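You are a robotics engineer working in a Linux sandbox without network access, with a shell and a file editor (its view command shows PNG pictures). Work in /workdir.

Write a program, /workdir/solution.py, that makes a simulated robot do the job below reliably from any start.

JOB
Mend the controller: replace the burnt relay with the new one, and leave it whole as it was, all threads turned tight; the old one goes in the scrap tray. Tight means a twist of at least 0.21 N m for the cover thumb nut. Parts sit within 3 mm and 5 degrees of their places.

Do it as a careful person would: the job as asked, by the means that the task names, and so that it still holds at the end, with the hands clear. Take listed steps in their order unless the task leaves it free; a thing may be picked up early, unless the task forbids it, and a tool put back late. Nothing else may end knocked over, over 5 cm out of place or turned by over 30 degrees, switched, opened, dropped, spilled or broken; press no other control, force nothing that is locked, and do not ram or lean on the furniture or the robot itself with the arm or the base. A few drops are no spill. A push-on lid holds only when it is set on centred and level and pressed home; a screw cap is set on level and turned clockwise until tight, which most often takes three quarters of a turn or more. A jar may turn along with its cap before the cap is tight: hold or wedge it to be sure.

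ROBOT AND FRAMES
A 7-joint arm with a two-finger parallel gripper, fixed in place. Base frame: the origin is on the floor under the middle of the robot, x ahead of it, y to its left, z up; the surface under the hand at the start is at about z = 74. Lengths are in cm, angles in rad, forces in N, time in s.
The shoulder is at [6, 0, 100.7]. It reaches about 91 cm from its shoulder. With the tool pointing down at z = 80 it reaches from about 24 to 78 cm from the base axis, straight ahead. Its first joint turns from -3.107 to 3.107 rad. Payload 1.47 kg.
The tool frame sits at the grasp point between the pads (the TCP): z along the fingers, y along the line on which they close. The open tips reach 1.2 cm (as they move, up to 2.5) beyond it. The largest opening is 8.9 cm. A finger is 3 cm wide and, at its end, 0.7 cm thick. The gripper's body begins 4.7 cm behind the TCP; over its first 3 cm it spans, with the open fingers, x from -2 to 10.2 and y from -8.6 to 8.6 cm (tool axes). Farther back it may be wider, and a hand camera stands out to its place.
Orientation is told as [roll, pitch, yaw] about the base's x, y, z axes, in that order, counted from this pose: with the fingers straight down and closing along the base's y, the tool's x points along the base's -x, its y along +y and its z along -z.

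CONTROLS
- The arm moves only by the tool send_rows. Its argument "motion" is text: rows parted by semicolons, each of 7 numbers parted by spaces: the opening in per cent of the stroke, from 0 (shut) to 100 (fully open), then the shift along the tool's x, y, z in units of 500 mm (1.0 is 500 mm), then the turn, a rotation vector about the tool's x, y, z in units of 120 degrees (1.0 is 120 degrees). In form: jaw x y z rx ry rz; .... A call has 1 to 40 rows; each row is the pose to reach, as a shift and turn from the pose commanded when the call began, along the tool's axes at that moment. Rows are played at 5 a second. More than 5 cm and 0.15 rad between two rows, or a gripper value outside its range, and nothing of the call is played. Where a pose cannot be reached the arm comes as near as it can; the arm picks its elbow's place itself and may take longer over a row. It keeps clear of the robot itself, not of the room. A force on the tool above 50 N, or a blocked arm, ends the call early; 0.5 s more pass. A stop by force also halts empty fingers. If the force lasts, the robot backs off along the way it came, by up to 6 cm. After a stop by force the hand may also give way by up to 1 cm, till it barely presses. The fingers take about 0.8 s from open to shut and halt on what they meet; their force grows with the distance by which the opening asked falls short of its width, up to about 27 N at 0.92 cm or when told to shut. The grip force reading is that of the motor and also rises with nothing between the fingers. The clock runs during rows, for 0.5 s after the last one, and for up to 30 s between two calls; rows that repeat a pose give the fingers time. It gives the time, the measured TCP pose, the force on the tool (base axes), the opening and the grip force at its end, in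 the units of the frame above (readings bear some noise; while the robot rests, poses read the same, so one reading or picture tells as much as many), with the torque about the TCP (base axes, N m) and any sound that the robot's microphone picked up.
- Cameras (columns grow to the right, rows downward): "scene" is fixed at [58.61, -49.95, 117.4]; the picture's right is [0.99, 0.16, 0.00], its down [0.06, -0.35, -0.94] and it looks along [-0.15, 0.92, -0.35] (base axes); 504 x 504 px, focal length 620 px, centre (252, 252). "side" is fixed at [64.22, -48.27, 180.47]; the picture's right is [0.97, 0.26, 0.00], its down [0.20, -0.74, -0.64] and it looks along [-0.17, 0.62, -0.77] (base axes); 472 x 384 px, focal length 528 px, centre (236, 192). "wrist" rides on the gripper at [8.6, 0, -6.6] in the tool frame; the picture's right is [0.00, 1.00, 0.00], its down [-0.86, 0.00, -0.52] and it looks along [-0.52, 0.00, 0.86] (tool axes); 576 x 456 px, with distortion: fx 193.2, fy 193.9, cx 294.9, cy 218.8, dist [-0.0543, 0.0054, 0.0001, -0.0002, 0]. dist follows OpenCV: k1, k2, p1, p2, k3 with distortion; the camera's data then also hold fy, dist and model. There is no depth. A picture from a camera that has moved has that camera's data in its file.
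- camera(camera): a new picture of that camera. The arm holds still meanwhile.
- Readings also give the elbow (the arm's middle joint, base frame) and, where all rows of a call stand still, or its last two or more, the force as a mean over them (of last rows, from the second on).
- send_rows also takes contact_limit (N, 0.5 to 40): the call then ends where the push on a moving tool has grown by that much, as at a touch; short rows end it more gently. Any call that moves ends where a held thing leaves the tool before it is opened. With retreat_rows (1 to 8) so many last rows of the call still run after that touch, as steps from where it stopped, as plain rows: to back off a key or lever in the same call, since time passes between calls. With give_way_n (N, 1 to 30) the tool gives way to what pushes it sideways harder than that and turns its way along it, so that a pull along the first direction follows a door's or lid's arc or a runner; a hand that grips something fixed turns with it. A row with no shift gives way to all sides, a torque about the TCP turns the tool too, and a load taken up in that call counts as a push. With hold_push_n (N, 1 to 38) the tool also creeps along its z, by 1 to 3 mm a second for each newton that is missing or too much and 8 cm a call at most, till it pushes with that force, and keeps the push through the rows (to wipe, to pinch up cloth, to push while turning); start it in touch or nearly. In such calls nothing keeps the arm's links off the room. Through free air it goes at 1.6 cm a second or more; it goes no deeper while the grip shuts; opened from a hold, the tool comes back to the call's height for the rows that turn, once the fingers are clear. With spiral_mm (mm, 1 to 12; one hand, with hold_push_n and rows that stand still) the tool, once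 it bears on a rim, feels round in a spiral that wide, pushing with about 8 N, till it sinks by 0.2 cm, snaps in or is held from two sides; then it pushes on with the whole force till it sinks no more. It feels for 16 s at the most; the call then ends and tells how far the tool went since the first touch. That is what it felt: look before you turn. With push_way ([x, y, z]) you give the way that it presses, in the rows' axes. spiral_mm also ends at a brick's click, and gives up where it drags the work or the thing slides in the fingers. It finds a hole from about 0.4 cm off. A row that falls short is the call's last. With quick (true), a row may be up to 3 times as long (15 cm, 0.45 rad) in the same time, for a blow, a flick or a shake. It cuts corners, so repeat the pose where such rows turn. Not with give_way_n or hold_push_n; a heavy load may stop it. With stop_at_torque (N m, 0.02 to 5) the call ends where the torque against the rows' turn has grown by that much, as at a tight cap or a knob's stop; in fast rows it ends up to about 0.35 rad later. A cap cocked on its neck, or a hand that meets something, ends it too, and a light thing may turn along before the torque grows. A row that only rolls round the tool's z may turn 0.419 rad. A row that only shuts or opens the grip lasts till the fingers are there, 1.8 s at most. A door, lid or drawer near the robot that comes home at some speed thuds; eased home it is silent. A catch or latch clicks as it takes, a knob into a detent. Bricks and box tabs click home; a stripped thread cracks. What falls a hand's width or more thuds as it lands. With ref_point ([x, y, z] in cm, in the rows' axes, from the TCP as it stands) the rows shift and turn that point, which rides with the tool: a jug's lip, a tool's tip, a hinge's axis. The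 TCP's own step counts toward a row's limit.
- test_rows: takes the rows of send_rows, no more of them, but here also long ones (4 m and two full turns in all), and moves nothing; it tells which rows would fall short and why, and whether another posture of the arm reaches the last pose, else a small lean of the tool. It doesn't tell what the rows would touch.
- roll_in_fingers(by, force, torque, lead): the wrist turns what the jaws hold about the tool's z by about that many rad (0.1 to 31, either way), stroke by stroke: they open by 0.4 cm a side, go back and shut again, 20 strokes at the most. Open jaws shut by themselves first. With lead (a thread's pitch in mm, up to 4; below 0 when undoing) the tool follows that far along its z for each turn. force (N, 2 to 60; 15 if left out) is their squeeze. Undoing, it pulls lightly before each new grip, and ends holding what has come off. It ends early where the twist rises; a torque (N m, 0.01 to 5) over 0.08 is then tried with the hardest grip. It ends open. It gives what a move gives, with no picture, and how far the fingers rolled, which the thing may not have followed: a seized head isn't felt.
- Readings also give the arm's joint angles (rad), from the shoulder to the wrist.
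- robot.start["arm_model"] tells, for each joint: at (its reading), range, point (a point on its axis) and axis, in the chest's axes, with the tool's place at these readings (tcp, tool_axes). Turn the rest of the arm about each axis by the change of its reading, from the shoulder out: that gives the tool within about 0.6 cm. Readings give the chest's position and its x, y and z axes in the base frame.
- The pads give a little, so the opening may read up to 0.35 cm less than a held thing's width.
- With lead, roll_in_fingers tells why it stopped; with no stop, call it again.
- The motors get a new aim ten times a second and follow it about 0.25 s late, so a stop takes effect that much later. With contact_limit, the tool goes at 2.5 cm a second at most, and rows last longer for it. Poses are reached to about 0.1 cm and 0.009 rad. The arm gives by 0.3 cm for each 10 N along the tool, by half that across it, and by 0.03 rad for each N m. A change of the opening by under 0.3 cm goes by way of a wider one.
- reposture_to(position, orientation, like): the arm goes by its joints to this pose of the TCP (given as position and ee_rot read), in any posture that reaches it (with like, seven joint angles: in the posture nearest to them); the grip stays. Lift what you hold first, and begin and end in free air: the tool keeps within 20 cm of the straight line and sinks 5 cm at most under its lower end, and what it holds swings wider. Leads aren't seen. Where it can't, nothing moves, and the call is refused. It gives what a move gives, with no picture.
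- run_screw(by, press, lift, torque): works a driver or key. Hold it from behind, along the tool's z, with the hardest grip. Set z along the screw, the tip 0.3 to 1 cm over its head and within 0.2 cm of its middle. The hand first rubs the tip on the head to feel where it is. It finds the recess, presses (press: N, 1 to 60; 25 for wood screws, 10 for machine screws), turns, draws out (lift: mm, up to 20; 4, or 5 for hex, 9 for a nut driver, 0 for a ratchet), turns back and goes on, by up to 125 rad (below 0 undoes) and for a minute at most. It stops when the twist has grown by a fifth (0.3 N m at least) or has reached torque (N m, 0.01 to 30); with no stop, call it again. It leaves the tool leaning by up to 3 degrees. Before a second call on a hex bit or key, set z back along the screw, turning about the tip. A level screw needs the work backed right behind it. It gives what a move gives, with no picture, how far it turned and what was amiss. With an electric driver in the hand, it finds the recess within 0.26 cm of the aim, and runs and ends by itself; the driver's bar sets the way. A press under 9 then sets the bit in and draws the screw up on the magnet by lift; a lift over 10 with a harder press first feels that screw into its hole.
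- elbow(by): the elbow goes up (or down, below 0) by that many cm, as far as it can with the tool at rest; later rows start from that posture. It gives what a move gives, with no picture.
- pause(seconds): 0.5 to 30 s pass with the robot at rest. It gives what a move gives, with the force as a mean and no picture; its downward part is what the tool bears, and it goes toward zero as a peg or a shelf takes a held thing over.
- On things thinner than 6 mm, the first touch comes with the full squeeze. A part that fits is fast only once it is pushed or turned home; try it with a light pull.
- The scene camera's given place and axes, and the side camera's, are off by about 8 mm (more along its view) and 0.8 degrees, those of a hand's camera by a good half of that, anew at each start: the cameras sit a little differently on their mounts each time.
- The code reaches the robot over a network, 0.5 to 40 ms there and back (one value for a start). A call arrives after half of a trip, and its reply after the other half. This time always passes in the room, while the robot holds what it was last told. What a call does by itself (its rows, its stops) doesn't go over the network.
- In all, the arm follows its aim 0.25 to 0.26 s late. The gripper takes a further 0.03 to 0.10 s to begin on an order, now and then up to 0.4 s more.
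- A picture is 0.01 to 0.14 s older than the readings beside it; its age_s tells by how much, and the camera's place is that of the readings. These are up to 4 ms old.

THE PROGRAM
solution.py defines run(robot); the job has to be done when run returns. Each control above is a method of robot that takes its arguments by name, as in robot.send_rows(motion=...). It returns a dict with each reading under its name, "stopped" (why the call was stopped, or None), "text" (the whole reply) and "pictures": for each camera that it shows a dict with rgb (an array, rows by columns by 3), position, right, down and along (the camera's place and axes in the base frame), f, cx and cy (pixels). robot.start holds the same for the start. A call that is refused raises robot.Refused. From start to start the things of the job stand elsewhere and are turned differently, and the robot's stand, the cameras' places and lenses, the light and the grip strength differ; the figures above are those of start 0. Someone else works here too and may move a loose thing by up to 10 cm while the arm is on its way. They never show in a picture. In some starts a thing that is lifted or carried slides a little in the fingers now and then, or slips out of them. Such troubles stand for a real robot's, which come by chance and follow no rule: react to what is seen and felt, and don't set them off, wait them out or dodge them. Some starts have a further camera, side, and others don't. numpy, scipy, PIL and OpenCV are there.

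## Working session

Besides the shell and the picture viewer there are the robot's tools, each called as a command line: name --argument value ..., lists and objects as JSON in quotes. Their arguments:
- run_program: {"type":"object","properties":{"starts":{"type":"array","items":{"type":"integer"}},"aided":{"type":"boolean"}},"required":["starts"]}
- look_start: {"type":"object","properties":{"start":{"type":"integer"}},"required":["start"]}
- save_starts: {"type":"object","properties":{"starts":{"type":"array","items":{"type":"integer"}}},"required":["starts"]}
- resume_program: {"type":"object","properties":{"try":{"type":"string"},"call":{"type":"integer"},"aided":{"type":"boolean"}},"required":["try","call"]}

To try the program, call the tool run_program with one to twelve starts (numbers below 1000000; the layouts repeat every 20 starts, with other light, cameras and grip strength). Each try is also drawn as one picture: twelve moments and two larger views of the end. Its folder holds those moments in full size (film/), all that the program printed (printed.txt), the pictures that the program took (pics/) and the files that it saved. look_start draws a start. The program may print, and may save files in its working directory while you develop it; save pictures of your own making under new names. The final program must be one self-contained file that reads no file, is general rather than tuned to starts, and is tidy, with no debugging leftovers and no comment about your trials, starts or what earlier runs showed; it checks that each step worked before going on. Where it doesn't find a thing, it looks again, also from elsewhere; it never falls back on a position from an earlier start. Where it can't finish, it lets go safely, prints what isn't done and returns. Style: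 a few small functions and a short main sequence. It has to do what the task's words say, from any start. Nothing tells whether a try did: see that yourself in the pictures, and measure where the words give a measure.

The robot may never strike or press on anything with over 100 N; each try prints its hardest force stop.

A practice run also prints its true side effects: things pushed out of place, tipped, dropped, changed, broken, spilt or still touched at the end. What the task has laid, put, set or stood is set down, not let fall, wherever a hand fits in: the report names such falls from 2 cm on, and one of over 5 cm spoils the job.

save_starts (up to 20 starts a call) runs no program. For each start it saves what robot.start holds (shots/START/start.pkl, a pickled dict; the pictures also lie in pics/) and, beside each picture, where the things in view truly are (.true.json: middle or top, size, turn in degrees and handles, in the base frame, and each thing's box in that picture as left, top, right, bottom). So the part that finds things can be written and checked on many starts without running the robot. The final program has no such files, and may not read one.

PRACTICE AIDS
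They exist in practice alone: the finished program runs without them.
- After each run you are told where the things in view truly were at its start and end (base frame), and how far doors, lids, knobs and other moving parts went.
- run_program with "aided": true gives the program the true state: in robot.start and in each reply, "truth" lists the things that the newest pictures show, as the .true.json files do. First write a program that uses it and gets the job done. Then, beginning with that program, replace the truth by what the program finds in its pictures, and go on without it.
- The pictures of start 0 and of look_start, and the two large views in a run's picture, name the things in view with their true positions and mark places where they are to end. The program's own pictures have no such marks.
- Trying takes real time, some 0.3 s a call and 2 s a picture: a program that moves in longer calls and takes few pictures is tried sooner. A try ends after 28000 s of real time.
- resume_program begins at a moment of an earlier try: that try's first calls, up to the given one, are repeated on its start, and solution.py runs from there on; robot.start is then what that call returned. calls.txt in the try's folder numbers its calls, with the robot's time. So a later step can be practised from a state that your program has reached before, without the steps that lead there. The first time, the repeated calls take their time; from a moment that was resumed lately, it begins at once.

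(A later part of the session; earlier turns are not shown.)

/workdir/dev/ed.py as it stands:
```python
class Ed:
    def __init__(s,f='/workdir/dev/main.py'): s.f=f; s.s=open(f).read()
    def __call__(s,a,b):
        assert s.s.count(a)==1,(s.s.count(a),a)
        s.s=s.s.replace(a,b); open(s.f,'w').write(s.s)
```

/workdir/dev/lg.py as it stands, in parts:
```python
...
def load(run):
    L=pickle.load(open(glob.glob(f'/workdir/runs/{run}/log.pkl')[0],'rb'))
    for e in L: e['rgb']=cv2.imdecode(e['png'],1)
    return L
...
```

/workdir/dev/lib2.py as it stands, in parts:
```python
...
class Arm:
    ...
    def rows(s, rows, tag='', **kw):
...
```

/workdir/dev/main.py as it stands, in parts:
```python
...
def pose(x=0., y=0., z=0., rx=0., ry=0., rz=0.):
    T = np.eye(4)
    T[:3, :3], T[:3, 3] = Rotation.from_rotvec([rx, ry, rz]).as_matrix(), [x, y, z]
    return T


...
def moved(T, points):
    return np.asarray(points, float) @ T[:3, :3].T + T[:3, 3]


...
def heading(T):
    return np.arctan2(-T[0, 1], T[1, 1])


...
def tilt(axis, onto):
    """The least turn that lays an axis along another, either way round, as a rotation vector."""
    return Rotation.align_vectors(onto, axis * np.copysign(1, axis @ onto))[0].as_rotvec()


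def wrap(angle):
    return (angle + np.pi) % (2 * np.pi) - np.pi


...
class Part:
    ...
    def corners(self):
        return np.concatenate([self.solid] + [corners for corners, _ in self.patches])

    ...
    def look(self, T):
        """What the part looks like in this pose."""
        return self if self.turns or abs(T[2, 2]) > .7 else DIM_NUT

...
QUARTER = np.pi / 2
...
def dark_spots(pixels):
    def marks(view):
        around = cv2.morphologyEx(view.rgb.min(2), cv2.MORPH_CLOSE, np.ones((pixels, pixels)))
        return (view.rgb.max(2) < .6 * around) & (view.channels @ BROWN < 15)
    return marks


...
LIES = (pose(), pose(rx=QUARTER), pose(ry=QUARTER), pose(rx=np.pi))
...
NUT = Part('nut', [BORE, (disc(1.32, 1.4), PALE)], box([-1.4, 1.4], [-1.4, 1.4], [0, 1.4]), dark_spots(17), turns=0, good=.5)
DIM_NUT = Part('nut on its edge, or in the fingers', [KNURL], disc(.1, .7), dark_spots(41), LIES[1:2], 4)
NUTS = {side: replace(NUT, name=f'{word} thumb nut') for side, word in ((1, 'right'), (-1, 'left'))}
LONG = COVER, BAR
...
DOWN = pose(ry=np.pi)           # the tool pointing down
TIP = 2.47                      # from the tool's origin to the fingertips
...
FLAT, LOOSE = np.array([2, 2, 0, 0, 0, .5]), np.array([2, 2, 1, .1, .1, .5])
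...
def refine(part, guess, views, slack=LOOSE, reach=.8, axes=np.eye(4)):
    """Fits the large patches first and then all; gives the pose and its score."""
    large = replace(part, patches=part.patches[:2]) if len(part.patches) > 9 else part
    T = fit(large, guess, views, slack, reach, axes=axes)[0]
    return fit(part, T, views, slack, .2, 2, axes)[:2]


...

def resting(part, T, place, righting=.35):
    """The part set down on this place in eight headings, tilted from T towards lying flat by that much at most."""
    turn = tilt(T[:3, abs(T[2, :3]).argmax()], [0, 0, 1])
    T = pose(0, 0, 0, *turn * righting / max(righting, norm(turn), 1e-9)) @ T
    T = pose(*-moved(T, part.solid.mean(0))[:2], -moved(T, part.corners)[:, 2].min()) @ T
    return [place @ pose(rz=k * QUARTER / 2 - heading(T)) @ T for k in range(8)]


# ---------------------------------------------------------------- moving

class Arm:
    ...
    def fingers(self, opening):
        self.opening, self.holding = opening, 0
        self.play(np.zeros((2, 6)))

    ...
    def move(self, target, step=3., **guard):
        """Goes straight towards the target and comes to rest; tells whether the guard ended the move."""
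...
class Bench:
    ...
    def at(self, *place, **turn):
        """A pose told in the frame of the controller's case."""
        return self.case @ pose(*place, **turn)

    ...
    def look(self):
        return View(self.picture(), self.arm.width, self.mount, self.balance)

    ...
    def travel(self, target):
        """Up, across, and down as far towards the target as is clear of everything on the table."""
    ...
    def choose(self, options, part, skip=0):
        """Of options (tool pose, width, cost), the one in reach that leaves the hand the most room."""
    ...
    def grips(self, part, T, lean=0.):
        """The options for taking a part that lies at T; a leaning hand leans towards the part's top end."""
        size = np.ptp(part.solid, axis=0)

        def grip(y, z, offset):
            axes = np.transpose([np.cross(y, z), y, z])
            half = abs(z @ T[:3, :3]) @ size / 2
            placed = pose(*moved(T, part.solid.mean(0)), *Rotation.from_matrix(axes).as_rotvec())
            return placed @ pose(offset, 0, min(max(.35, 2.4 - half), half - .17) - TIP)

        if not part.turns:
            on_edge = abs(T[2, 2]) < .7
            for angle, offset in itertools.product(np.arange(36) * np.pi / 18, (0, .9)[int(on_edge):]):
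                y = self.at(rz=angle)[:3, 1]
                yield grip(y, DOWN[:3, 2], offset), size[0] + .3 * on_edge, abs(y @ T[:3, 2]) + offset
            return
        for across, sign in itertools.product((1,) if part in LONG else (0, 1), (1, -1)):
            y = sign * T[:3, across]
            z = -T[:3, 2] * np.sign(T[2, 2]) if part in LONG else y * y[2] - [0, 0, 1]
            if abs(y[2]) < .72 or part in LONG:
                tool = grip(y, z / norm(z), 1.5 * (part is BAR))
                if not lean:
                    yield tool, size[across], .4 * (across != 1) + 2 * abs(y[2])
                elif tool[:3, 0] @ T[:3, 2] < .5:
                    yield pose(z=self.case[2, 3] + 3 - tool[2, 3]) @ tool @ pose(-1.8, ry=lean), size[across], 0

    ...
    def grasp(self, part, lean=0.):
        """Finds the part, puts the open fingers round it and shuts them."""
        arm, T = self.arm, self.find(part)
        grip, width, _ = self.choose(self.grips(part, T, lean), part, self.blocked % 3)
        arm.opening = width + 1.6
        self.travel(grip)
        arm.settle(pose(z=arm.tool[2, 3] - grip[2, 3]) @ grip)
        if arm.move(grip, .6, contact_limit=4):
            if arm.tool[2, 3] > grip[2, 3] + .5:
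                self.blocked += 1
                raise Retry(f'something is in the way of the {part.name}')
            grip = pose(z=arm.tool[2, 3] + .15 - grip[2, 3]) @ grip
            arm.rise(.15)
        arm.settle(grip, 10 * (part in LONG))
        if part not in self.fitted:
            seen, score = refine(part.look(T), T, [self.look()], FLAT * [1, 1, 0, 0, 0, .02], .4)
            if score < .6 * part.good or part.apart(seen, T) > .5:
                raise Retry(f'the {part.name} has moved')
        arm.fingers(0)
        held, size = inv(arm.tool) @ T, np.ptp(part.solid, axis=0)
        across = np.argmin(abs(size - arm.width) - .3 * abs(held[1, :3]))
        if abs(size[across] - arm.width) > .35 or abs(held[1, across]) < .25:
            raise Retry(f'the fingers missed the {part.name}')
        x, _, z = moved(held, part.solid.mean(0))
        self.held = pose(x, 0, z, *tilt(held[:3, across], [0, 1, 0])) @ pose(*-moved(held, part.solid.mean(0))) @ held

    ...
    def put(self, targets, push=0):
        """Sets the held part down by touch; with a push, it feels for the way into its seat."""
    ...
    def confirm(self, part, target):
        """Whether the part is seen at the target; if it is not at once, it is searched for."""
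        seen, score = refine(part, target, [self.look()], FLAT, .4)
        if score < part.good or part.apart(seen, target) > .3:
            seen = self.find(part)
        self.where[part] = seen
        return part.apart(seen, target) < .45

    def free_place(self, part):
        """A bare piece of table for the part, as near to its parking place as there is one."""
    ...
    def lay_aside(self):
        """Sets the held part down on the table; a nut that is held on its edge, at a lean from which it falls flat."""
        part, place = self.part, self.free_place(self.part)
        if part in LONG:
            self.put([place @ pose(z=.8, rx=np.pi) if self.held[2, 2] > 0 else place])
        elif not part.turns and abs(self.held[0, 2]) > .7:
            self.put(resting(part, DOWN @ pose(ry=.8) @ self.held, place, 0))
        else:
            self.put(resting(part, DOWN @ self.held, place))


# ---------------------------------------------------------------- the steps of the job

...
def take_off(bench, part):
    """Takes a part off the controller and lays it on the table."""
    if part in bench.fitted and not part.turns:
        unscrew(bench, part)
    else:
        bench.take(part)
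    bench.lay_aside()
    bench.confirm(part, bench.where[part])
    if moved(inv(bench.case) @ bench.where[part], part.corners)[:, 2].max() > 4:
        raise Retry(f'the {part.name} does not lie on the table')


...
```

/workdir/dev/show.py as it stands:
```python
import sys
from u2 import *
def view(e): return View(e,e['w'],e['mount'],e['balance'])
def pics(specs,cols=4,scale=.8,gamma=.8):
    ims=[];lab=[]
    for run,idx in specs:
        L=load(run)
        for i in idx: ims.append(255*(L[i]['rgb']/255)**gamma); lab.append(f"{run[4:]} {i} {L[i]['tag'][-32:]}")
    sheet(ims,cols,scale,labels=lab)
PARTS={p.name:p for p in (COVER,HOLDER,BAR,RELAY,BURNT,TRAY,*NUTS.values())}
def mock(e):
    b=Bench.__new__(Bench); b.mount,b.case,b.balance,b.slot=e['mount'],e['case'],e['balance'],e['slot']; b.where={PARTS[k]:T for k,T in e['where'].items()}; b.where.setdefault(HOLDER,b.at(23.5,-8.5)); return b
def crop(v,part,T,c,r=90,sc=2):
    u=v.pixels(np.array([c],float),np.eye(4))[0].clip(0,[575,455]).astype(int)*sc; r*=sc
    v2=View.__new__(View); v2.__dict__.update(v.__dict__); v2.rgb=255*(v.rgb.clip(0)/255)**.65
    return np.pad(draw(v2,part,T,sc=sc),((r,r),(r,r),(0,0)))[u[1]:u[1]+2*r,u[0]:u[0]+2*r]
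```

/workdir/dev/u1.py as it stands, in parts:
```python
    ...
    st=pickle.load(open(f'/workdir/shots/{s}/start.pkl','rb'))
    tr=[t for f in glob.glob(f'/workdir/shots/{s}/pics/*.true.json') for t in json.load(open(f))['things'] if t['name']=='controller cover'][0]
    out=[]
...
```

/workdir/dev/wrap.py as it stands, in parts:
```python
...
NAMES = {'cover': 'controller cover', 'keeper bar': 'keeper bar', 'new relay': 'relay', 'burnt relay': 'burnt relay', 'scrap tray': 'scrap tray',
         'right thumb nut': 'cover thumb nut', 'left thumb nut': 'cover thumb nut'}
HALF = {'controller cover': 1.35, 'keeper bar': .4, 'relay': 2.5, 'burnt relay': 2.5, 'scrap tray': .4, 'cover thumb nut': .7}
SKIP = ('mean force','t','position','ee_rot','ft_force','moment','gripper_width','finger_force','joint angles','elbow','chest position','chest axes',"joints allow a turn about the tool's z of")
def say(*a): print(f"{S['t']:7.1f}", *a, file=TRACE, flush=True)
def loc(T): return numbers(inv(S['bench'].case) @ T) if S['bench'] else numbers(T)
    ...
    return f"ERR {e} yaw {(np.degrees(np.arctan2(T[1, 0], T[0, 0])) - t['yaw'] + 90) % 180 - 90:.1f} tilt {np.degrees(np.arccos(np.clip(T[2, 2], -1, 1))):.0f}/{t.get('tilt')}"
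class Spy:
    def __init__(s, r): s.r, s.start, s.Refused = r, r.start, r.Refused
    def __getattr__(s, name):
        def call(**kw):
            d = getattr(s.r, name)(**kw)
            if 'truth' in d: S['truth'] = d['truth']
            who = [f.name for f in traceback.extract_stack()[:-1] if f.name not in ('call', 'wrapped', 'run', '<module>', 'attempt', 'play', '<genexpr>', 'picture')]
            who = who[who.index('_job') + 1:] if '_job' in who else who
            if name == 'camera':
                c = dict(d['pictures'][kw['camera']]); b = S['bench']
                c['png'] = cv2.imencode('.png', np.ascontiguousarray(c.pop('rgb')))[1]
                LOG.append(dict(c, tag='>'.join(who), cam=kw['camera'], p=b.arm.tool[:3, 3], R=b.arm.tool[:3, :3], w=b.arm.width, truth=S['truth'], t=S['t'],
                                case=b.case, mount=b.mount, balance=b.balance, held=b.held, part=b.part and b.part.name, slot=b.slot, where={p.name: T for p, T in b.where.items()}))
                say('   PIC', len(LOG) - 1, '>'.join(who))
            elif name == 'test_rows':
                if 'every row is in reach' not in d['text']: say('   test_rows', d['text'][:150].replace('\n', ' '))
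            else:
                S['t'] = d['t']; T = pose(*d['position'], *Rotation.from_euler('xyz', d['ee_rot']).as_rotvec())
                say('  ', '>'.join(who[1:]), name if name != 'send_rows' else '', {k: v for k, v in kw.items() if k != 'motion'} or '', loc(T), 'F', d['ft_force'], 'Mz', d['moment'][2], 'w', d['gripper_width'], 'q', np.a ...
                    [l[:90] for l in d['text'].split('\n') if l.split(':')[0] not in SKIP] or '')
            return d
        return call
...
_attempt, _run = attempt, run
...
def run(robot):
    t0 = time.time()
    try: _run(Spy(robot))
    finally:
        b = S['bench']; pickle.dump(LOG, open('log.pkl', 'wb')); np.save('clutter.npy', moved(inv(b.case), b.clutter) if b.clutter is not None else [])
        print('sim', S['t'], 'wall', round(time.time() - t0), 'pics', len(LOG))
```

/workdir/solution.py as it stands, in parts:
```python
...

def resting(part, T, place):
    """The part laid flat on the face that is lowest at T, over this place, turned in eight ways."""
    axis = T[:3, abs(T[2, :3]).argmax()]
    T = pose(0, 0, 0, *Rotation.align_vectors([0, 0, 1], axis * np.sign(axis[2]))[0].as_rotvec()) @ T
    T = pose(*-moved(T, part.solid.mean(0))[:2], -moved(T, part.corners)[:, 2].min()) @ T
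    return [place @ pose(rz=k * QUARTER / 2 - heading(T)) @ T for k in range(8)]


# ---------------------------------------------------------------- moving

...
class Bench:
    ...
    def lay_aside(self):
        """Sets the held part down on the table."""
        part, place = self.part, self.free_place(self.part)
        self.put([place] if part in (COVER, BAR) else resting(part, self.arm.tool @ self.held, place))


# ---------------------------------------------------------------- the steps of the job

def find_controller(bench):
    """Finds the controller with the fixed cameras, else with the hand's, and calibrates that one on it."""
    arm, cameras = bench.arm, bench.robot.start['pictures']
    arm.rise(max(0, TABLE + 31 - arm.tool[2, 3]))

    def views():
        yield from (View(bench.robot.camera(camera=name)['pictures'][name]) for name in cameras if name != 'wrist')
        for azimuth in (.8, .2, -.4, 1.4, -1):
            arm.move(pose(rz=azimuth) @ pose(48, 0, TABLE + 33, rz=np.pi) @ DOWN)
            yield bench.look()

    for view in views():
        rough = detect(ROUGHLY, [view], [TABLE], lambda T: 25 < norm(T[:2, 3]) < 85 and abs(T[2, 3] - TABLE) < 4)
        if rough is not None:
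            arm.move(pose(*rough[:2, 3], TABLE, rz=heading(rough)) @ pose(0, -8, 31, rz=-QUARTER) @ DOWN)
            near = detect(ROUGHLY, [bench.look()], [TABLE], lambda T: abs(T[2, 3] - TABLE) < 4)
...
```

View /tmp/m.png

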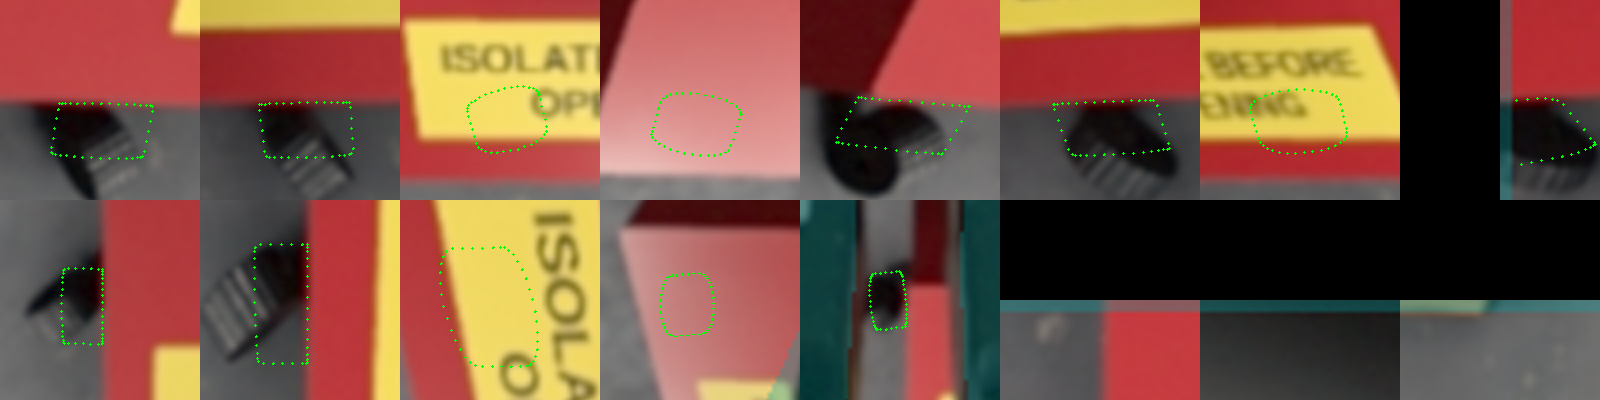

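```bash
cd /workdir/dev; export OMP_NUM_THREADS=1; python - <<'E'
from ed import Ed; sub=Ed()
def between(a,b,new):
    s=sub.s; i=s.index(a); j=s.index(b,i); sub(s[i:j],new)
sub("dark_spots(41), LIES[1:2], 4)","dark_spots(41), LIES[1:2], 4, good=.5)")
between("def resting(","# ---------------------------------------------------------------- moving",'''def resting(part, T, place):
    """The part set down on this place in eight headings, and tilted a little from T to bring a face down."""
    turn = tilt(T[:3, abs(T[2, :3]).argmax()], [0, 0, 1])
    T = pose(0, 0, 0, *turn * .35 / max(.35, norm(turn))) @ T
    T = pose(*-moved(T, part.solid.mean(0))[:2], -moved(T, part.corners)[:, 2].min()) @ T
    return [place @ pose(rz=k * QUARTER / 2 - heading(T)) @ T for k in range(8)]


''')
between("            on_edge = abs(T[2, 2]) < .7\n","            return\n",'''            for angle, offset in itertools.product(np.arange(36) * np.pi / 18, (0, .9)):
                yield grip(self.at(rz=angle)[:3, 1], DOWN[:3, 2], offset), size[0] + 1.2 * (abs(T[2, 2]) < .7), offset
''')
sub(" or abs(held[1, across]) < .25:",":")
between('''        """Sets the held part down on the table; a nut''',"# ---------------------------------------------------------------- the steps",'''        """Sets the held part down on the table."""
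        part, place = self.part, self.free_place(self.part)
        if part in LONG:
            return self.put([place @ pose(z=.8, rx=np.pi) if self.held[2, 2] > 0 else place])
        self.put(resting(part, DOWN @ self.held, place))
        if part.look(self.where[part]) is DIM_NUT:
            self.tip_over(part)

    def tip_over(self, nut):
        """Pushes a nut that stands on its edge over, with the shut fingers at its top."""
        T = self.where[nut]
        over = pose(*moved(T, [0, 0, .7])[:2], self.case[2, 3] + 2.3 + TIP, rz=np.arctan2(-T[0, 2], T[1, 2])) @ DOWN
        start = self.choose([(over @ pose(rz=turn) @ pose(y=-2.5), 0, 0) for turn in (0, np.pi)], nut)[0]
        self.arm.fingers(0)
        self.travel(start)
        if not self.arm.move(start, .6, contact_limit=4):
            self.arm.move(start @ pose(y=2.6), .3, contact_limit=6)
        self.where[nut] = pose(*moved(start, [0, 4.6, 0])[:2], self.case[2, 3])
        self.travel(self.arm.tool)


''')
sub("seen, score = refine(part, target, [self.look()], FLAT, .4)\n        if score < part.good or","seen, score = refine(part, target, [self.look()], FLAT, .4)\n        if score < part.good or ")
sub("part.good or  part","part.good or part")
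sub("    if moved(inv(bench.case) @ bench.where[part], part.corners)[:, 2].max() > 4:","    if moved(inv(bench.case) @ bench.where[part], part.corners)[:, 2].max() > np.ptp(part.corners[:, 2]) + 1:")
sub=Ed('wrap.py')
sub("            d = getattr(s.r, name)(**kw)\n","""            if time.time() - S['t0'] > CAP: raise SystemExit('cap')
            d = inject(s.r, kw) if name == 'send_rows' else None
            d = d or getattr(s.r, name)(**kw)
""")
sub("class Spy:","""def inject(r, kw):
    b = S['bench']; names = [f.name for f in traceback.extract_stack()]
    if not (b and b.arm.holding and 'carry' in names and 'travel' in names): return
    key = b.part.name + ('' if 'take_off' in names or 'scrap' in names else ' back')
    if 'recover' in names or 'stand_up' in names or not DROPS.get(key): return
    rng = S['rng']; rows = kw['motion'].split('; ')
    if 'rise' in names and rng.random() > DROPS[key][0]: return
    if 'rise' not in names and len(rows) < 5 and rng.random() < .5: return
    k = rng.integers(1, max(2, len(rows) - 1)); tumble = DROPS[key][1]; DROPS[key] = None
    d = r.send_rows(motion='; '.join(rows[:k]))
    w = (b.arm.holding + 1.5) / .089; a = rng.uniform(-1, 1, 2) * tumble * [.8, .6] / 2.094
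    n = int(norm(a) * 2.094 / .14) + 1
    if tumble: r.send_rows(motion='; '.join(f'0 0 0 0 {a[0] * f} {a[1] * f} 0' for f in np.linspace(0, 1, n + 1)[1:]))
    r.send_rows(motion=f'{w} 0 0 0 0 0 0; {w} 0 0 0 0 0 0')
    r.send_rows(motion='; '.join(f'{w} 0 0 {-.04 * f} {-a[0] * f} {-a[1] * f} 0' for f in np.linspace(0, 1, n + 1)[1:]))
    say('!! INJECTED DROP', key, loc(pose(*d['position']))[:3], a * 2.094)
    return r.send_rows(motion='0 0 0 0 0 0 0; 0 0 0 0 0 0 0')
class Spy:""")
sub("    t0 = time.time()\n    try: _run(Spy(robot))\n","    t0 = S['t0'] = time.time(); S['rng'] = np.random.default_rng(int(abs(sum(robot.start['position'])) * 1000 + robot.start['pictures']['wrist']['rgb'].sum()))\n    try: _run(Spy(robot))\n    except SystemExit: print('CAP')\n")
sub("'right thumb nut': 'cover","'wooden holder': 'holder', 'right thumb nut': 'cover")
sub("HALF = {","HALF = {'holder': 1.1, ")
E
cat > mk.sh <<'E'
#!/bin/bash
# usage: mk.sh CAP 'DROPS dict'
cd /workdir/dev; (cat main.py wrap.py; echo "CAP = ${1:-900}"; echo "DROPS = ${2:-dict()}") > ../solution.py; python -m pyflakes main.py 2>/dev/null; python -c "import ast;ast.parse(open('../solution.py').read())"
E
chmod +x mk.sh; ./mk.sh 900 "{'right thumb nut':(0,1),'left thumb nut back':(.5,1),'burnt relay':(1,.3)}"
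```

```text
(no output)
```

run_program --starts '[18,8,10,12]' --aided true

```text
start 18: the program ran to its end; ended at 739 s after 450 calls; force stops 0; side effects: kc burnt is still touched; picture: runs/014_start18/film.png
truly, at the start (base frame, cm): controller cover middle [47.8, 35.4, 82.7], turned -45.0 degrees; relay middle [53.8, 17.4, 75.7], turned -172.0 degrees; cover thumb nut middle [40.2, 43.0, 82.4], turned -45.0 degrees; cover thumb nut middle [55.4, 27.7, 82.4], turned -45.0 degrees; scrap tray top [66.1, 24.4, 74.4], turned 42.0 degrees; kiln controller middle [47.8, 35.4, 78.2], turned -45.0 degrees; leaflet middle [65.5, 56.4, 87.3], turned -39.0 degrees; scrap tray middle [66.1, 24.4, 75.5], turned 42.0 degrees
truly, at the end (base frame, cm): keeper bar middle [15.5, 48.4, 74.4], turned -45.0 degrees; controller cover middle [26.6, 56.4, 75.3], turned -45.0 degrees; relay middle [43.4, 39.7, 77.8], turned -45.0 degrees; relay middle [53.8, 17.4, 75.7], turned -172.0 degrees; relay middle [52.2, 31.0, 77.8], turned -45.0 degrees; cover thumb nut middle [29.9, 33.1, 74.7], turned -42.0 degrees; cover thumb nut middle [35.5, 27.4, 74.7], turned -68.0 degrees; burnt relay middle [42.3, 19.7, 77.2], turned -93.0 degrees; scrap tray top [66.1, 24.4, 74.4], turned 42.0 degrees; kiln controller middle [47.8, 35.4, 78.2], turned -45.0 degrees; spares holder middle [56.1, 8.9, 75.1], turned -51.0 degrees; scrap tray middle [66.1, 24.4, 75.5], turned 42.0 degrees; leaflet middle [65.5, 56.4, 87.3], turned -39.0 degrees
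take_off: it slipped out of the fingers
take_off: the right thumb nut has moved
scrap: the burnt relay is out of reach
scrap: it slipped out of the fingers
scrap: the fingers missed the burnt relay
scrap: the burnt relay does not go down
CAP
sim 738.7 wall 903 pics 81

start 8: the program ran to its end; ended at 773 s after 487 calls; force stops 0; side effects: none; picture: runs/014_start8/film.png
truly, at the start (base frame, cm): controller cover middle [47.8, 28.3, 82.7], turned -45.0 degrees; relay middle [41.0, 14.0, 76.5], turned -137.0 degrees; cover thumb nut middle [40.2, 35.9, 82.4], turned -45.0 degrees; cover thumb nut middle [55.4, 20.6, 82.4], turned -45.0 degrees; scrap tray top [69.7, 14.8, 74.4], turned -45.0 degrees
truly, at the end (base frame, cm): keeper bar middle [47.8, 28.2, 80.7], turned -45.0 degrees; controller cover middle [26.7, 49.5, 75.3], turned -46.0 degrees; relay middle [43.4, 32.7, 77.8], turned -45.0 degrees; relay middle [47.9, 28.3, 77.8], turned 135.0 degrees; relay middle [52.2, 23.9, 77.8], turned -45.0 degrees; cover thumb nut middle [29.9, 26.2, 74.7], turned -7.0 degrees; cover thumb nut middle [35.6, 20.3, 74.7], turned -81.0 degrees; burnt relay middle [70.1, 12.3, 76.1], turned -168.0 degrees; scrap tray top [69.7, 14.9, 74.4], turned -45.0 degrees; kiln controller middle [47.8, 28.3, 78.2], turned -45.0 degrees; spares holder middle [58.4, 5.7, 75.1], turned -45.0 degrees; scrap tray middle [69.7, 14.9, 75.5], turned -45.0 degrees; leaflet middle [62.3, 51.2, 87.3], turned -47.0 degrees
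take_off: it slipped out of the fingers
take_off: the right thumb nut has moved
scrap: it slipped out of the fingers
put_back: the fingers missed the keeper bar
put_back: the fingers missed the keeper bar
put_back: the fingers missed the keeper bar
CAP
sim 772.9 wall 900 pics 96

start 10: the program ran to its end; ended at 479 s after 310 calls; force stops 0; side effects: kc nut1 on the floor; picture: runs/014_start10/film.png
truly, at the start (base frame, cm): controller cover middle [37.2, 38.9, 82.7], turned -45.0 degrees; relay middle [62.6, 13.5, 76.5], turned -92.0 degrees; cover thumb nut middle [29.6, 46.5, 82.4], turned -45.0 degrees; cover thumb nut middle [44.8, 31.3, 82.4], turned -45.0 degrees; scrap tray top [59.1, 25.5, 74.4], turned -45.0 degrees; spares holder middle [47.8, 16.3, 75.1], turned -45.0 degrees
truly, at the end (base frame, cm): controller cover middle [37.2, 38.9, 82.7], turned -45.0 degrees; relay middle [62.6, 13.5, 76.5], turned -92.0 degrees; cover thumb nut middle [29.6, 46.5, 82.4], turned -45.0 degrees; cover thumb nut middle [144.1, -286.6, 1.4], turned 121.0 degrees; scrap tray top [59.1, 25.5, 74.4], turned -45.0 degrees; kiln controller middle [37.2, 38.9, 78.2], turned -45.0 degrees; leaflet middle [52.2, 59.1, 87.3], turned -50.0 degrees
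take_off: it slipped out of the fingers
take_off: the right thumb nut is not to be seen
take_off: the right thumb nut is not to be seen
take_off: the right thumb nut is not to be seen
take_off: the right thumb nut is not to be seen
take_off: the right thumb nut is not to be seen
Not done: take off the right nut; take off the left nut; take off the cover; take out the keeper bar; put the burnt relay in the scrap tray; plug in the new relay; put the keeper bar back; put the cover back; screw on the right nut; screw on the left nut
sim 479.1 wall 580 pics 107

start 12: the program ran to its end; ended at 436 s after 423 calls; force stops 0; side effects: kc nut1 on the floor; picture: runs/014_start12/film.png
truly, at the start (base frame, cm): controller cover middle [44.3, 31.8, 82.7], turned -45.0 degrees; relay middle [42.2, 14.3, 76.5], turned -142.0 degrees; cover thumb nut middle [36.6, 39.5, 82.4], turned -45.0 degrees; cover thumb nut middle [51.9, 24.2, 82.4], turned -45.0 degrees; scrap tray top [66.2, 18.4, 74.4], turned -45.0 degrees; kiln controller middle [44.3, 31.8, 78.2], turned -45.0 degrees; leaflet middle [65.4, 43.7, 87.3], turned -48.0 degrees; spares holder middle [54.9, 9.2, 75.1], turned -45.0 degrees; scrap tray middle [66.2, 18.4, 75.5], turned -45.0 degrees
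truly, at the end (base frame, cm): controller cover middle [44.3, 31.8, 82.7], turned -45.0 degrees; relay middle [42.2, 14.3, 76.5], turned -142.0 degrees; cover thumb nut middle [36.6, 39.5, 82.4], turned -45.0 degrees; cover thumb nut middle [246.2, -262.1, 1.4], turned 134.0 degrees; scrap tray top [66.2, 18.4, 74.4], turned -45.0 degrees; spares holder middle [54.9, 9.2, 75.1], turned -45.0 degrees; scrap tray middle [66.2, 18.4, 75.5], turned -45.0 degrees
take_off: it slipped out of the fingers
take_off: the right thumb nut is out of reach
take_off: the right thumb nut is not to be seen
take_off: the right thumb nut is out of reach
take_off: the right thumb nut is not to be seen
take_off: the right thumb nut is not to be seen
Not done: take off the right nut; take off the left nut; take off the cover; take out the keeper bar; put the burnt relay in the scrap tray; plug in the new relay; put the keeper bar back; put the cover back; screw on the right nut; screw on the left nut
sim 436.4 wall 676 pics 98
```

```bash
cd /workdir; for s in 18 8 10 12; do echo == $s; grep "=====\|!!\|\* spot\|test_rows\|\* grasp\|\* has_slid True" runs/014_start$s/trace.txt | awk '/INJECT/{p=1} p' | grep -v "spot.*None none" | cut -c1-175 | head -$([ $s = 18 -o $s = 8 ] && echo 48 || echo 6); done
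```

```text
== 18
  129.9 !! INJECTED DROP right thumb nut [  0.48 -10.59  14.06] [ 0.58 -0.36]
  137.6 !! put it slipped out of the fingers
  148.3 * spot right thumb nut [  2.34 -10.06   0.     0.     0.     3.1 ] ERR [-0.   -0.08  0.  ] yaw 19.7 tilt 0/0 cpu 0.3
  156.5 * spot right thumb nut [  2.42 -10.11   0.     0.     0.     3.04] ERR [ 0.07 -0.12  0.  ] yaw 16.3 tilt 0/0 cpu 0.6
  166.1 !! grasp the right thumb nut has moved
  180.7 * spot right thumb nut [ -4.68 -11.12   0.     0.     0.     3.07] ERR [ 0.05 -0.01  0.  ] yaw 19.2 tilt 0/0 cpu 0.2
  190.6 * spot right thumb nut [ -4.66 -11.17   0.     0.     0.     3.05] ERR [ 0.07 -0.06  0.  ] yaw 18.0 tilt 0/0 cpu 0.4
  205.0 * grasp right thumb nut held [-0.   -0.   -2.73 -0.   -0.    1.57] cpu 1.2
  210.4 * has_slid True [0.51 0.72] right thumb nut held [ 0.37 -0.04 -3.02 -0.   -0.    1.57] ERR [ 0.02  0.26 -0.27] yaw 22.3 tilt 0/0 cpu 0.2
  230.7 * spot right thumb nut [ -3.03 -14.31   0.    -0.    -0.    -2.53] ERR [ 0.07 -0.02  0.  ] yaw 58.2 tilt 0/0 cpu 0.5
  230.7 ===== take_off ['left thumb nut'] ERR [-0.01 -0.07  0.02] yaw 0.07
  255.2 * grasp left thumb nut held [ 0.06  0.   -2.67  0.    0.    0.  ] cpu 0.4
  332.9 * has_slid True [0.6  0.77] left thumb nut held [ 0.17  0.01 -2.96  0.    0.   -0.  ] ERR [ 0.17  0.13 -0.26] yaw 42.1 tilt 0/0 cpu 0.2
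  355.4 ===== take_off ['cover'] ERR [-0.02 -0.05  0.02] yaw 0.08
  372.4 * grasp cover held [ 0.02  0.   -2.94  0.    0.   -3.14] cpu 0.2
  395.6 ===== take_off ['keeper bar'] ERR [-0.01 -0.08  0.02] yaw 0.19
  420.9 * grasp keeper bar held [ 1.5   0.   -2.63 -0.   -0.   -3.14] cpu 0.3
  445.2 ===== scrap [] ERR [-0.05 -0.03  0.02] yaw 0.19
  463.5 * spot scrap tray [20.84  5.14  0.11  0.01  0.01  1.52] ERR [ 0.11 -0.03  0.11] yaw 0.1 tilt 1/None cpu 1.2
  466.3    test_rows would fall short: row 1, 2 (row 1: joint 4 at its end (1 is at the shoulder); short by 13.5 cm and 0.733 rad; another posture of the arm reaches the l
  466.3    test_rows would fall short: row 1, 2, 3, 4, 5 (row 1: joint 4 at its end (1 is at the shoulder); short by 5.2 cm and 0.873 rad; another posture of the arm reach
  466.3    test_rows would fall short: row 1, 2, 3, 4 (row 1: joint 4 at its end (1 is at the shoulder); short by 6.4 cm and 0.716 rad; another posture of the arm reaches 
  466.3    test_rows would fall short: row 1 (row 1: joint 4 at its end (1 is at the shoulder); short by 27.2 cm and 0.07 rad; another posture of the arm reaches the last 
  466.3 !! grasp the burnt relay is out of reach
  475.4 * spot scrap tray [20.94  5.08  0.11  0.01  0.01  1.51] ERR [ 0.09 -0.05  0.11] yaw -0.2 tilt 1/None cpu 0.9
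  498.6 * grasp burnt relay held [-0.07  0.   -5.04  0.   -0.   -0.  ] cpu 0.3
  500.8 !! INJECTED DROP burnt relay [ 0.04  0.19 14.7 ] [ 0.18 -0.01]
  513.7    test_rows would fall short: row 4 (row 4: joint 7 at its end (1 is at the shoulder); short by 1.8 cm and 1.396 rad; another posture of the arm reaches the last 
  513.7    test_rows would fall short: row 4, 5 (row 4: joint 7 at its end (1 is at the shoulder); short by 0.8 cm and 0.698 rad; another posture of the arm reaches the la
  517.9 * spot scrap tray [20.78  5.09  0.    0.    0.    1.51] ERR [ 0.04 -0.06  0.  ] yaw -0.1 tilt 0/None cpu 0.9
  522.0 * spot burnt relay [-3.13  0.19  5.87  0.02  2.11 -0.01] ERR [-0.56  0.08  0.38] yaw -0.7 tilt 121/59 cpu 12.0
  539.0 * spot burnt relay [ 1.94 -0.21  3.01  1.48 -0.22 -2.56] ERR [ 0.19 -0.18  0.04] yaw 25.0 tilt 61/59 cpu 13.2
  555.4 * spot burnt relay [ 1.83 -0.19  2.92  1.41 -0.22 -2.59] ERR [ 0.15 -0.16  0.06] yaw 23.8 tilt 58/59 cpu 11.2
  574.0 !! grasp the fingers missed the burnt relay
  588.8 * spot scrap tray [20.79  5.1  -0.    0.    0.    1.52] ERR [ 0.05 -0.05 -0.  ] yaw 0.0 tilt 0/None cpu 1.0
  595.9 * spot burnt relay [-3.35  0.15  5.88 -0.26  1.95 -0.26] ERR [-0.62  0.08  0.82] yaw 38.5 tilt 112/59 cpu 14.1
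  614.8 * spot burnt relay [-3.25 -0.37  3.29 -0.14  1.11 -0.05] ERR [-0.58 -0.08  0.27] yaw -13.9 tilt 64/59 cpu 13.3
  642.1 * grasp burnt relay held [ 2.69 -0.   -3.49 -1.66  0.    2.67] cpu 27.8
  657.0 * has_slid True [0.2  0.61] burnt relay held [ 3.56  0.03 -2.98  1.97  0.01 -2.43] ERR [-0.8   0.77  0.61] yaw 0.8 tilt 98/39 cpu 0.4
  662.6 * has_slid True [0.58 0.74] burnt relay held [ 2.78  0.05 -2.74  1.8   0.01 -2.57] ERR [-0.32  0.26  0.79] yaw 3.6 tilt 76/54 cpu 0.4
  686.2 * has_slid True [0.4  0.59] burnt relay held [ 3.45  0.02 -3.37  1.85  0.01 -2.53] ERR [-0.75  0.86  0.31] yaw 9.8 tilt 86/46 cpu 0.4
  691.7 * has_slid True [0.44 0.71] burnt relay held [ 3.23  0.04 -2.88  1.91  0.02 -2.48] ERR [-0.54  0.62  0.53] yaw 2.5 tilt 87/48 cpu 0.4
  693.3 * has_slid True [0.55 0.72] burnt relay held [ 2.79  0.09 -2.76  1.78  0.01 -2.57] ERR [-0.36  0.23  0.81] yaw 5.0 tilt 78/51 cpu 0.2
  701.7 * has_slid True [0.49 0.66] burnt relay held [ 3.3   0.11 -2.91  1.91  0.03 -2.46] ERR [-0.68  0.64  0.61] yaw -75.6 tilt 90/45 cpu 0.3
  704.4 !! put the burnt relay does not go down
  716.4 * has_slid True [0.49 0.67] burnt relay held [ 3.02  0.11 -2.98  1.84  0.04 -2.51] ERR [-0.51  0.41  0.6 ] yaw 9.0 tilt 87/45 cpu 0.3
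  721.7 * has_slid True [0.49 0.67] burnt relay held [ 3.01  0.13 -2.86  1.82  0.03 -2.54] ERR [-0.45  0.29  0.8 ] yaw -8.9 tilt 88/42 cpu 0.2
== 8
  132.3 !! INJECTED DROP right thumb nut [ 5.65 -5.28 14.11] [0.39 0.45]
  139.3 !! put it slipped out of the fingers
  152.6 * spot right thumb nut [ 4.28 -6.51  7.7   0.    0.    1.66] ERR [-0.05 -0.01 -0.  ] yaw 40.3 tilt 0/0 cpu 0.5
  158.4 * spot right thumb nut [ 4.19 -6.49  7.39  0.04  0.    1.8 ] ERR [-0.12 -0.   -0.31] yaw 48.1 tilt 2/0 cpu 1.8
  167.5 !! grasp the right thumb nut has moved
  183.3 * spot right thumb nut [ 4.28 -6.53  7.7   0.    0.    1.62] ERR [-0.05 -0.02  0.  ] yaw 37.6 tilt 0/0 cpu 0.5
  189.1 * spot right thumb nut [ 4.34 -6.57  7.7   0.    0.    1.47] ERR [ 0.01 -0.06  0.  ] yaw 29.2 tilt 0/0 cpu 0.7
  195.0 * grasp right thumb nut held [ 0.05  0.   -2.63 -0.01  0.01 -1.57] cpu 2.6
  201.7 * has_slid True [0.52 0.69] right thumb nut held [ 0.42 -0.02 -3.   -0.01  0.01 -1.57] ERR [ 0.08  0.33 -0.35] yaw 35.9 tilt 0/0 cpu 0.2
  221.2 * spot right thumb nut [ -2.97 -14.35  -0.    -0.    -0.    -2.84] ERR [ 0.05 -0.06 -0.  ] yaw 53.0 tilt 0/0 cpu 0.7
  221.2 ===== take_off ['left thumb nut'] ERR [ 0.04 -0.04 -0.02] yaw -0.07
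  242.5 * grasp left thumb nut held [-0.04  0.   -2.63  0.    0.    0.  ] cpu 0.3
  320.0 * has_slid True [0.45 0.69] left thumb nut held [ 0.27 -0.02 -3.05  0.    0.   -0.  ] ERR [ 0.27  0.21 -0.33] yaw 6.9 tilt 0/0 cpu 0.1
  337.2 ===== take_off ['cover'] ERR [ 0.02 -0.03 -0.02] yaw -0.03
  351.2 * grasp cover held [ 0.    0.   -3.01  0.01  0.   -3.14] cpu 0.2
  371.9 ===== take_off ['keeper bar'] ERR [ 0.04 -0.09 -0.02] yaw -0.06
  390.6 * grasp keeper bar held [ 1.47  0.   -2.64 -0.    0.    3.14] cpu 0.3
  414.0 ===== scrap [] ERR [ 0.01 -0.05 -0.02] yaw -0.07
  429.7 * spot scrap tray [24.95  6.01 -0.    0.    0.    3.14] ERR [-0.01  0.02 -0.  ] yaw -0.1 tilt 0/None cpu 0.6
  448.0 * grasp burnt relay held [-0.02 -0.   -5.06 -0.01  0.    3.14] cpu 0.2
  450.2 !! INJECTED DROP burnt relay [ 0.06 -0.06 14.63] [-0.19 -0.16]
  466.2 * spot scrap tray [24.99  5.98  0.    0.    0.    3.14] ERR [0.   0.03 0.  ] yaw -0.0 tilt 0/None cpu 1.0
  483.2 * spot burnt relay [-2.   -5.56  7.87  0.27  0.18  1.67] ERR [-0.89 -1.37  6.17] yaw -84.3 tilt 17/94 cpu 10.0
  498.1 * spot burnt relay [-1.2  -3.7   2.28  0.39 -0.43  3.07] ERR [-0.19 -0.08  0.5 ] yaw 1.1 tilt 21/94 cpu 7.9
  517.0 * grasp burnt relay held [-0.77  0.   -5.03 -0.22  0.22 -1.56] cpu 29.3
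  528.4 * has_slid True [0.19 0.47] burnt relay held [ 1.57 -0.09 -6.92  0.17 -0.16 -1.57] ERR [-0.86  1.28 -1.01] yaw -3.2 tilt 28/78 cpu 0.5
  545.9    test_rows would fall short: row 5, 6 (row 5: joint 7 at its end (1 is at the shoulder); short by 0.2 cm and 0.75 rad; another posture of the arm reaches the las
  549.0 * spot burnt relay [26.58  3.91 -1.37 -0.07 -0.23 -2.1 ] ERR [-0.57 -0.08 -1.02] yaw 1.6 tilt 11/90 cpu 2.0
  554.9 * spot scrap tray [25.    6.    0.13  0.   -0.01 -3.14] ERR [ 0.09 -0.02  0.13] yaw 0.1 tilt 0/None cpu 1.1
  554.9 ===== plug_in [] ERR [ 0.02 -0.05 -0.02] yaw 0.01
  570.4 * spot new relay [  5.31 -14.89   0.    -0.    -0.    -1.59] ERR [0.05 0.   0.  ] yaw 0.9 tilt 0/0 cpu 2.9
  576.6 * spot new relay [  5.31 -14.91   0.    -0.    -0.    -1.59] ERR [ 0.04 -0.02  0.  ] yaw 1.0 tilt 0/0 cpu 2.7
  590.4 * grasp new relay held [ 0.    0.   -4.99  0.    0.01  0.  ] cpu 3.0
  622.1 ===== put_back ['keeper bar', 6.3] ERR [ 0.02 -0.06 -0.02] yaw -0.07
  637.8 * spot keeper bar [-31.95 -13.36  -0.04   0.23   0.01  -0.  ] ERR [-0.01  0.05 -0.05] yaw -0.3 tilt 13/0 cpu 0.4
  648.3 !! grasp the fingers missed the keeper bar
  668.9 * spot keeper bar [-31.97 -12.01  -0.04   0.23   0.01  -0.02] ERR [ 0.06  0.06 -0.05] yaw -0.3 tilt 13/0 cpu 0.6
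  682.0 !! grasp the fingers missed the keeper bar
  702.2 * spot keeper bar [-31.91 -10.47  -0.04   0.23   0.    -0.05] ERR [ 0.04  0.1  -0.05] yaw 0.2 tilt 13/0 cpu 0.5
  717.4 !! grasp the fingers missed the keeper bar
  737.7 * spot keeper bar [-31.7   -9.1    0.     0.     0.     3.12] ERR [0.08 0.04 0.  ] yaw -0.1 tilt 0/0 cpu 0.5
  752.5 * grasp keeper bar held [ 1.55  0.   -2.84 -0.    0.   -0.  ] cpu 0.7
  772.9 ===== put_back ['cover', 7.4] ERR [-0.   -0.06 -0.02] yaw -0.09
== 10
  129.9 !! INJECTED DROP right thumb nut [ 2.29 -8.75 14.  ] [-0.2   0.22]
  136.1 !! put it slipped out of the fingers
  165.6 * spot right thumb nut [-11.31   8.66   1.38   0.36  -2.03  -2.03] ERR [-0.84  9.35 -7.02] yaw 20.3 tilt 90/0 cpu 0.5
  218.2 !! find the right thumb nut is not to be seen
  218.2 !! grasp the right thumb nut is not to be seen
  234.4 * spot right thumb nut [-12.02   9.87   1.38   1.55   0.28   0.28] ERR [-1.06  9.24 -7.02] yaw 20.4 tilt 90/0 cpu 0.8
== 12
  129.3 !! INJECTED DROP right thumb nut [ -1.16 -12.21  14.08] [ 0.63 -0.4 ]
  137.1 !! put it slipped out of the fingers
  160.3 * spot right thumb nut [-11.82   9.85   1.38   1.56   0.24   0.24] ERR [-0.76  9.17 -7.02] yaw 17.5 tilt 90/0 cpu 0.9
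  207.5 * spot right thumb nut [48.74 12.74  0.   -0.   -0.   -2.95] ERR [59.59 12.73 -7.7 ] yaw 11.0 tilt 0/0 cpu 0.5
  207.5    test_rows would fall short: row 1 (row 1: the arm is stretched; short by 16.3 cm and 0.332 rad; no clear posture reaches the last pose from here)
  207.5    test_rows would fall short: row 1 (row 1: the arm is stretched; short by 16.3 cm and 0.454 rad; no clear posture reaches the last pose from here)
```

```bash
cd /workdir; cat runs/013_start{0,3,4}/printed.txt | grep sim; grep -n -A8 "463.5 \* find" runs/014_start18/trace.txt | cut -c1-230; cd dev; cat > b.py <<'E'
from show import *
import json
for s in range(20):
    ts={}
    for f in glob.glob(f'/workdir/shots/{s}/pics/*.true.json'):
        d=json.load(open(f)); d=d if isinstance(d,list) else d.get('things',d)
        for t in d: ts[t['name']]=t
    c=ts['controller cover']; C=inv(pose(*c['centre'][:2],74,rz=np.radians(c['yaw'])))
    l=ts.get('leaflet'); r=ts.get('relay')
    print(s,'robot',moved(C,[0,0,74])[:2].round(),'leaflet',l and (moved(C,l['centre'])[:2].round(),l['size'],l['yaw']-c['yaw']),'relay',r and moved(C,r['centre'])[:2].round(),[k for k in ts if k not in ('controller cover','relay','cover thumb nut','scrap tray','kiln controller','leaflet','spares holder')])
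import matplotlib; matplotlib.use('Agg'); import matplotlib.pyplot as P
f,a=P.subplots(3,4,figsize=(16,6))
for x,s in zip(a.flat,[0,2,3,4,5,6,7,8,9,13,16,18]):
    c=np.load(f'/workdir/runs/013_start{s}/clutter.npy'); x.plot(c[:,0],c[:,1],'s',ms=2); x.set_aspect(1); x.set_title(s)
P.tight_layout(); P.savefig('/tmp/m.png',dpi=90)
E
python b.py
```

```text
sim 864.0 wall 1218 pics 86
sim 858.4 wall 1215 pics 81
sim 856.9 wall 1232 pics 78
318:  463.5 * find scrap tray [20.84  5.14  0.11  0.01  0.01  1.52] ERR [ 0.11 -0.03  0.11] yaw 0.1 tilt 1/None cpu 1.4
319-  465.5    take>grasp>find>measure_case>look_from>travel>move   [25.52  8.4  12.21 -0.01  0.01  1.59] F [0.0, 0.0, -0.2] Mz -0.02 w 5.01 q [-0.01  0.    1.73  2.67] ['out of reach, approached as far as the arm can: row 1 (row 
320-  465.5    PIC 42 scrap>take>grasp>find>measure_case>look_from>look
321-  466.3    take>grasp>find>measure_case>look_from>travel>move   [25.32  8.36 12.21 -0.01  0.01  1.63] F [0.5, -1.0, -0.7] Mz 0.01 w 5.01 q [-0.01  0.    1.74  2.64] ['out of reach, approached as far as the arm can: row 1 (row 
322-  466.3    PIC 43 scrap>take>grasp>find>measure_case>look_from>look
323-  466.3 * measure_case ERR [-0.11  0.06  0.02] yaw 0.17 cpu 0.2
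324-  466.3 * find burnt relay [-0.   0.   1.3  0.   0.   0. ] ERR [-0.12 -0.04  0.  ] yaw 0.2 tilt 0/0 cpu 0.2
325-  466.3    test_rows would fall short: row 1, 2 (row 1: joint 4 at its end (1 is at the shoulder); short by 13.5 cm and 0.733 rad; another posture of the arm reaches the l
326-  466.3    test_rows would fall short: row 1, 2, 3, 4, 5 (row 1: joint 4 at its end (1 is at the shoulder); short by 5.2 cm and 0.873 rad; another posture of the arm reach
0 robot [ -4. -59.] leaflet None relay [39. -5.] []
1 robot [ -4. -54.] leaflet None relay [36. -8.] []
2 robot [  1. -54.] leaflet None relay [ 14. -15.] []
3 robot [  1. -54.] leaflet (array([-6., 23.]), [42.0, 19.3, 26.5], -8.0) relay [ 28. -15.] []
4 robot [  1. -59.] leaflet None relay [ 17. -15.] []
5 robot [  1. -54.] leaflet (array([ 9., 23.]), [42.0, 19.3, 26.5], -1.0) relay [35. -8.] []
6 robot [  1. -64.] leaflet None relay [32. -3.] []
7 robot [ -4. -54.] leaflet (array([-13.,  24.]), [42.0, 19.3, 26.5], 5.0) relay [  8. -14.] []
8 robot [-14. -54.] leaflet None relay [  5. -15.] []
9 robot [ -4. -49.] leaflet None relay [  8. -15.] []
10 robot [  1. -54.] leaflet None relay [36.  0.] []
11 robot [  1. -44.] leaflet (array([-8., 25.]), [42.0, 19.3, 26.5], -8.0) relay [ 32. -14.] []
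12 robot [ -9. -54.] leaflet (array([ 7., 23.]), [42.0, 19.3, 26.5], -3.0) relay [ 11. -14.] []
13 robot [ -9. -54.] leaflet None relay [ 12. -14.] []
14 robot [ -4. -49.] leaflet (array([-7., 24.]), [42.0, 19.3, 26.5], -12.0) relay [ 20. -16.] []
15 robot [  6. -54.] leaflet None relay [34. -6.] []
16 robot [ -4. -49.] leaflet None relay [36.  6.] []
17 robot [  1. -49.] leaflet (array([12., 25.]), [42.0, 19.3, 26.5], 9.0) relay [ 26. -14.] []
18 robot [ -9. -59.] leaflet (array([-2., 27.]), [42.0, 19.3, 26.5], 6.0) relay [17. -8.] []
19 robot [ -9. -59.] leaflet None relay [31. -3.] []Traceback (most recent call last):
  File "/workdir/dev/b.py", line 11, in <module>
    import matplotlib; matplotlib.use('Agg'); import matplotlib.pyplot as P
    ^^^^^^^^^^^^^^^^^
ModuleNotFoundError: No module named 'matplotlib'
```

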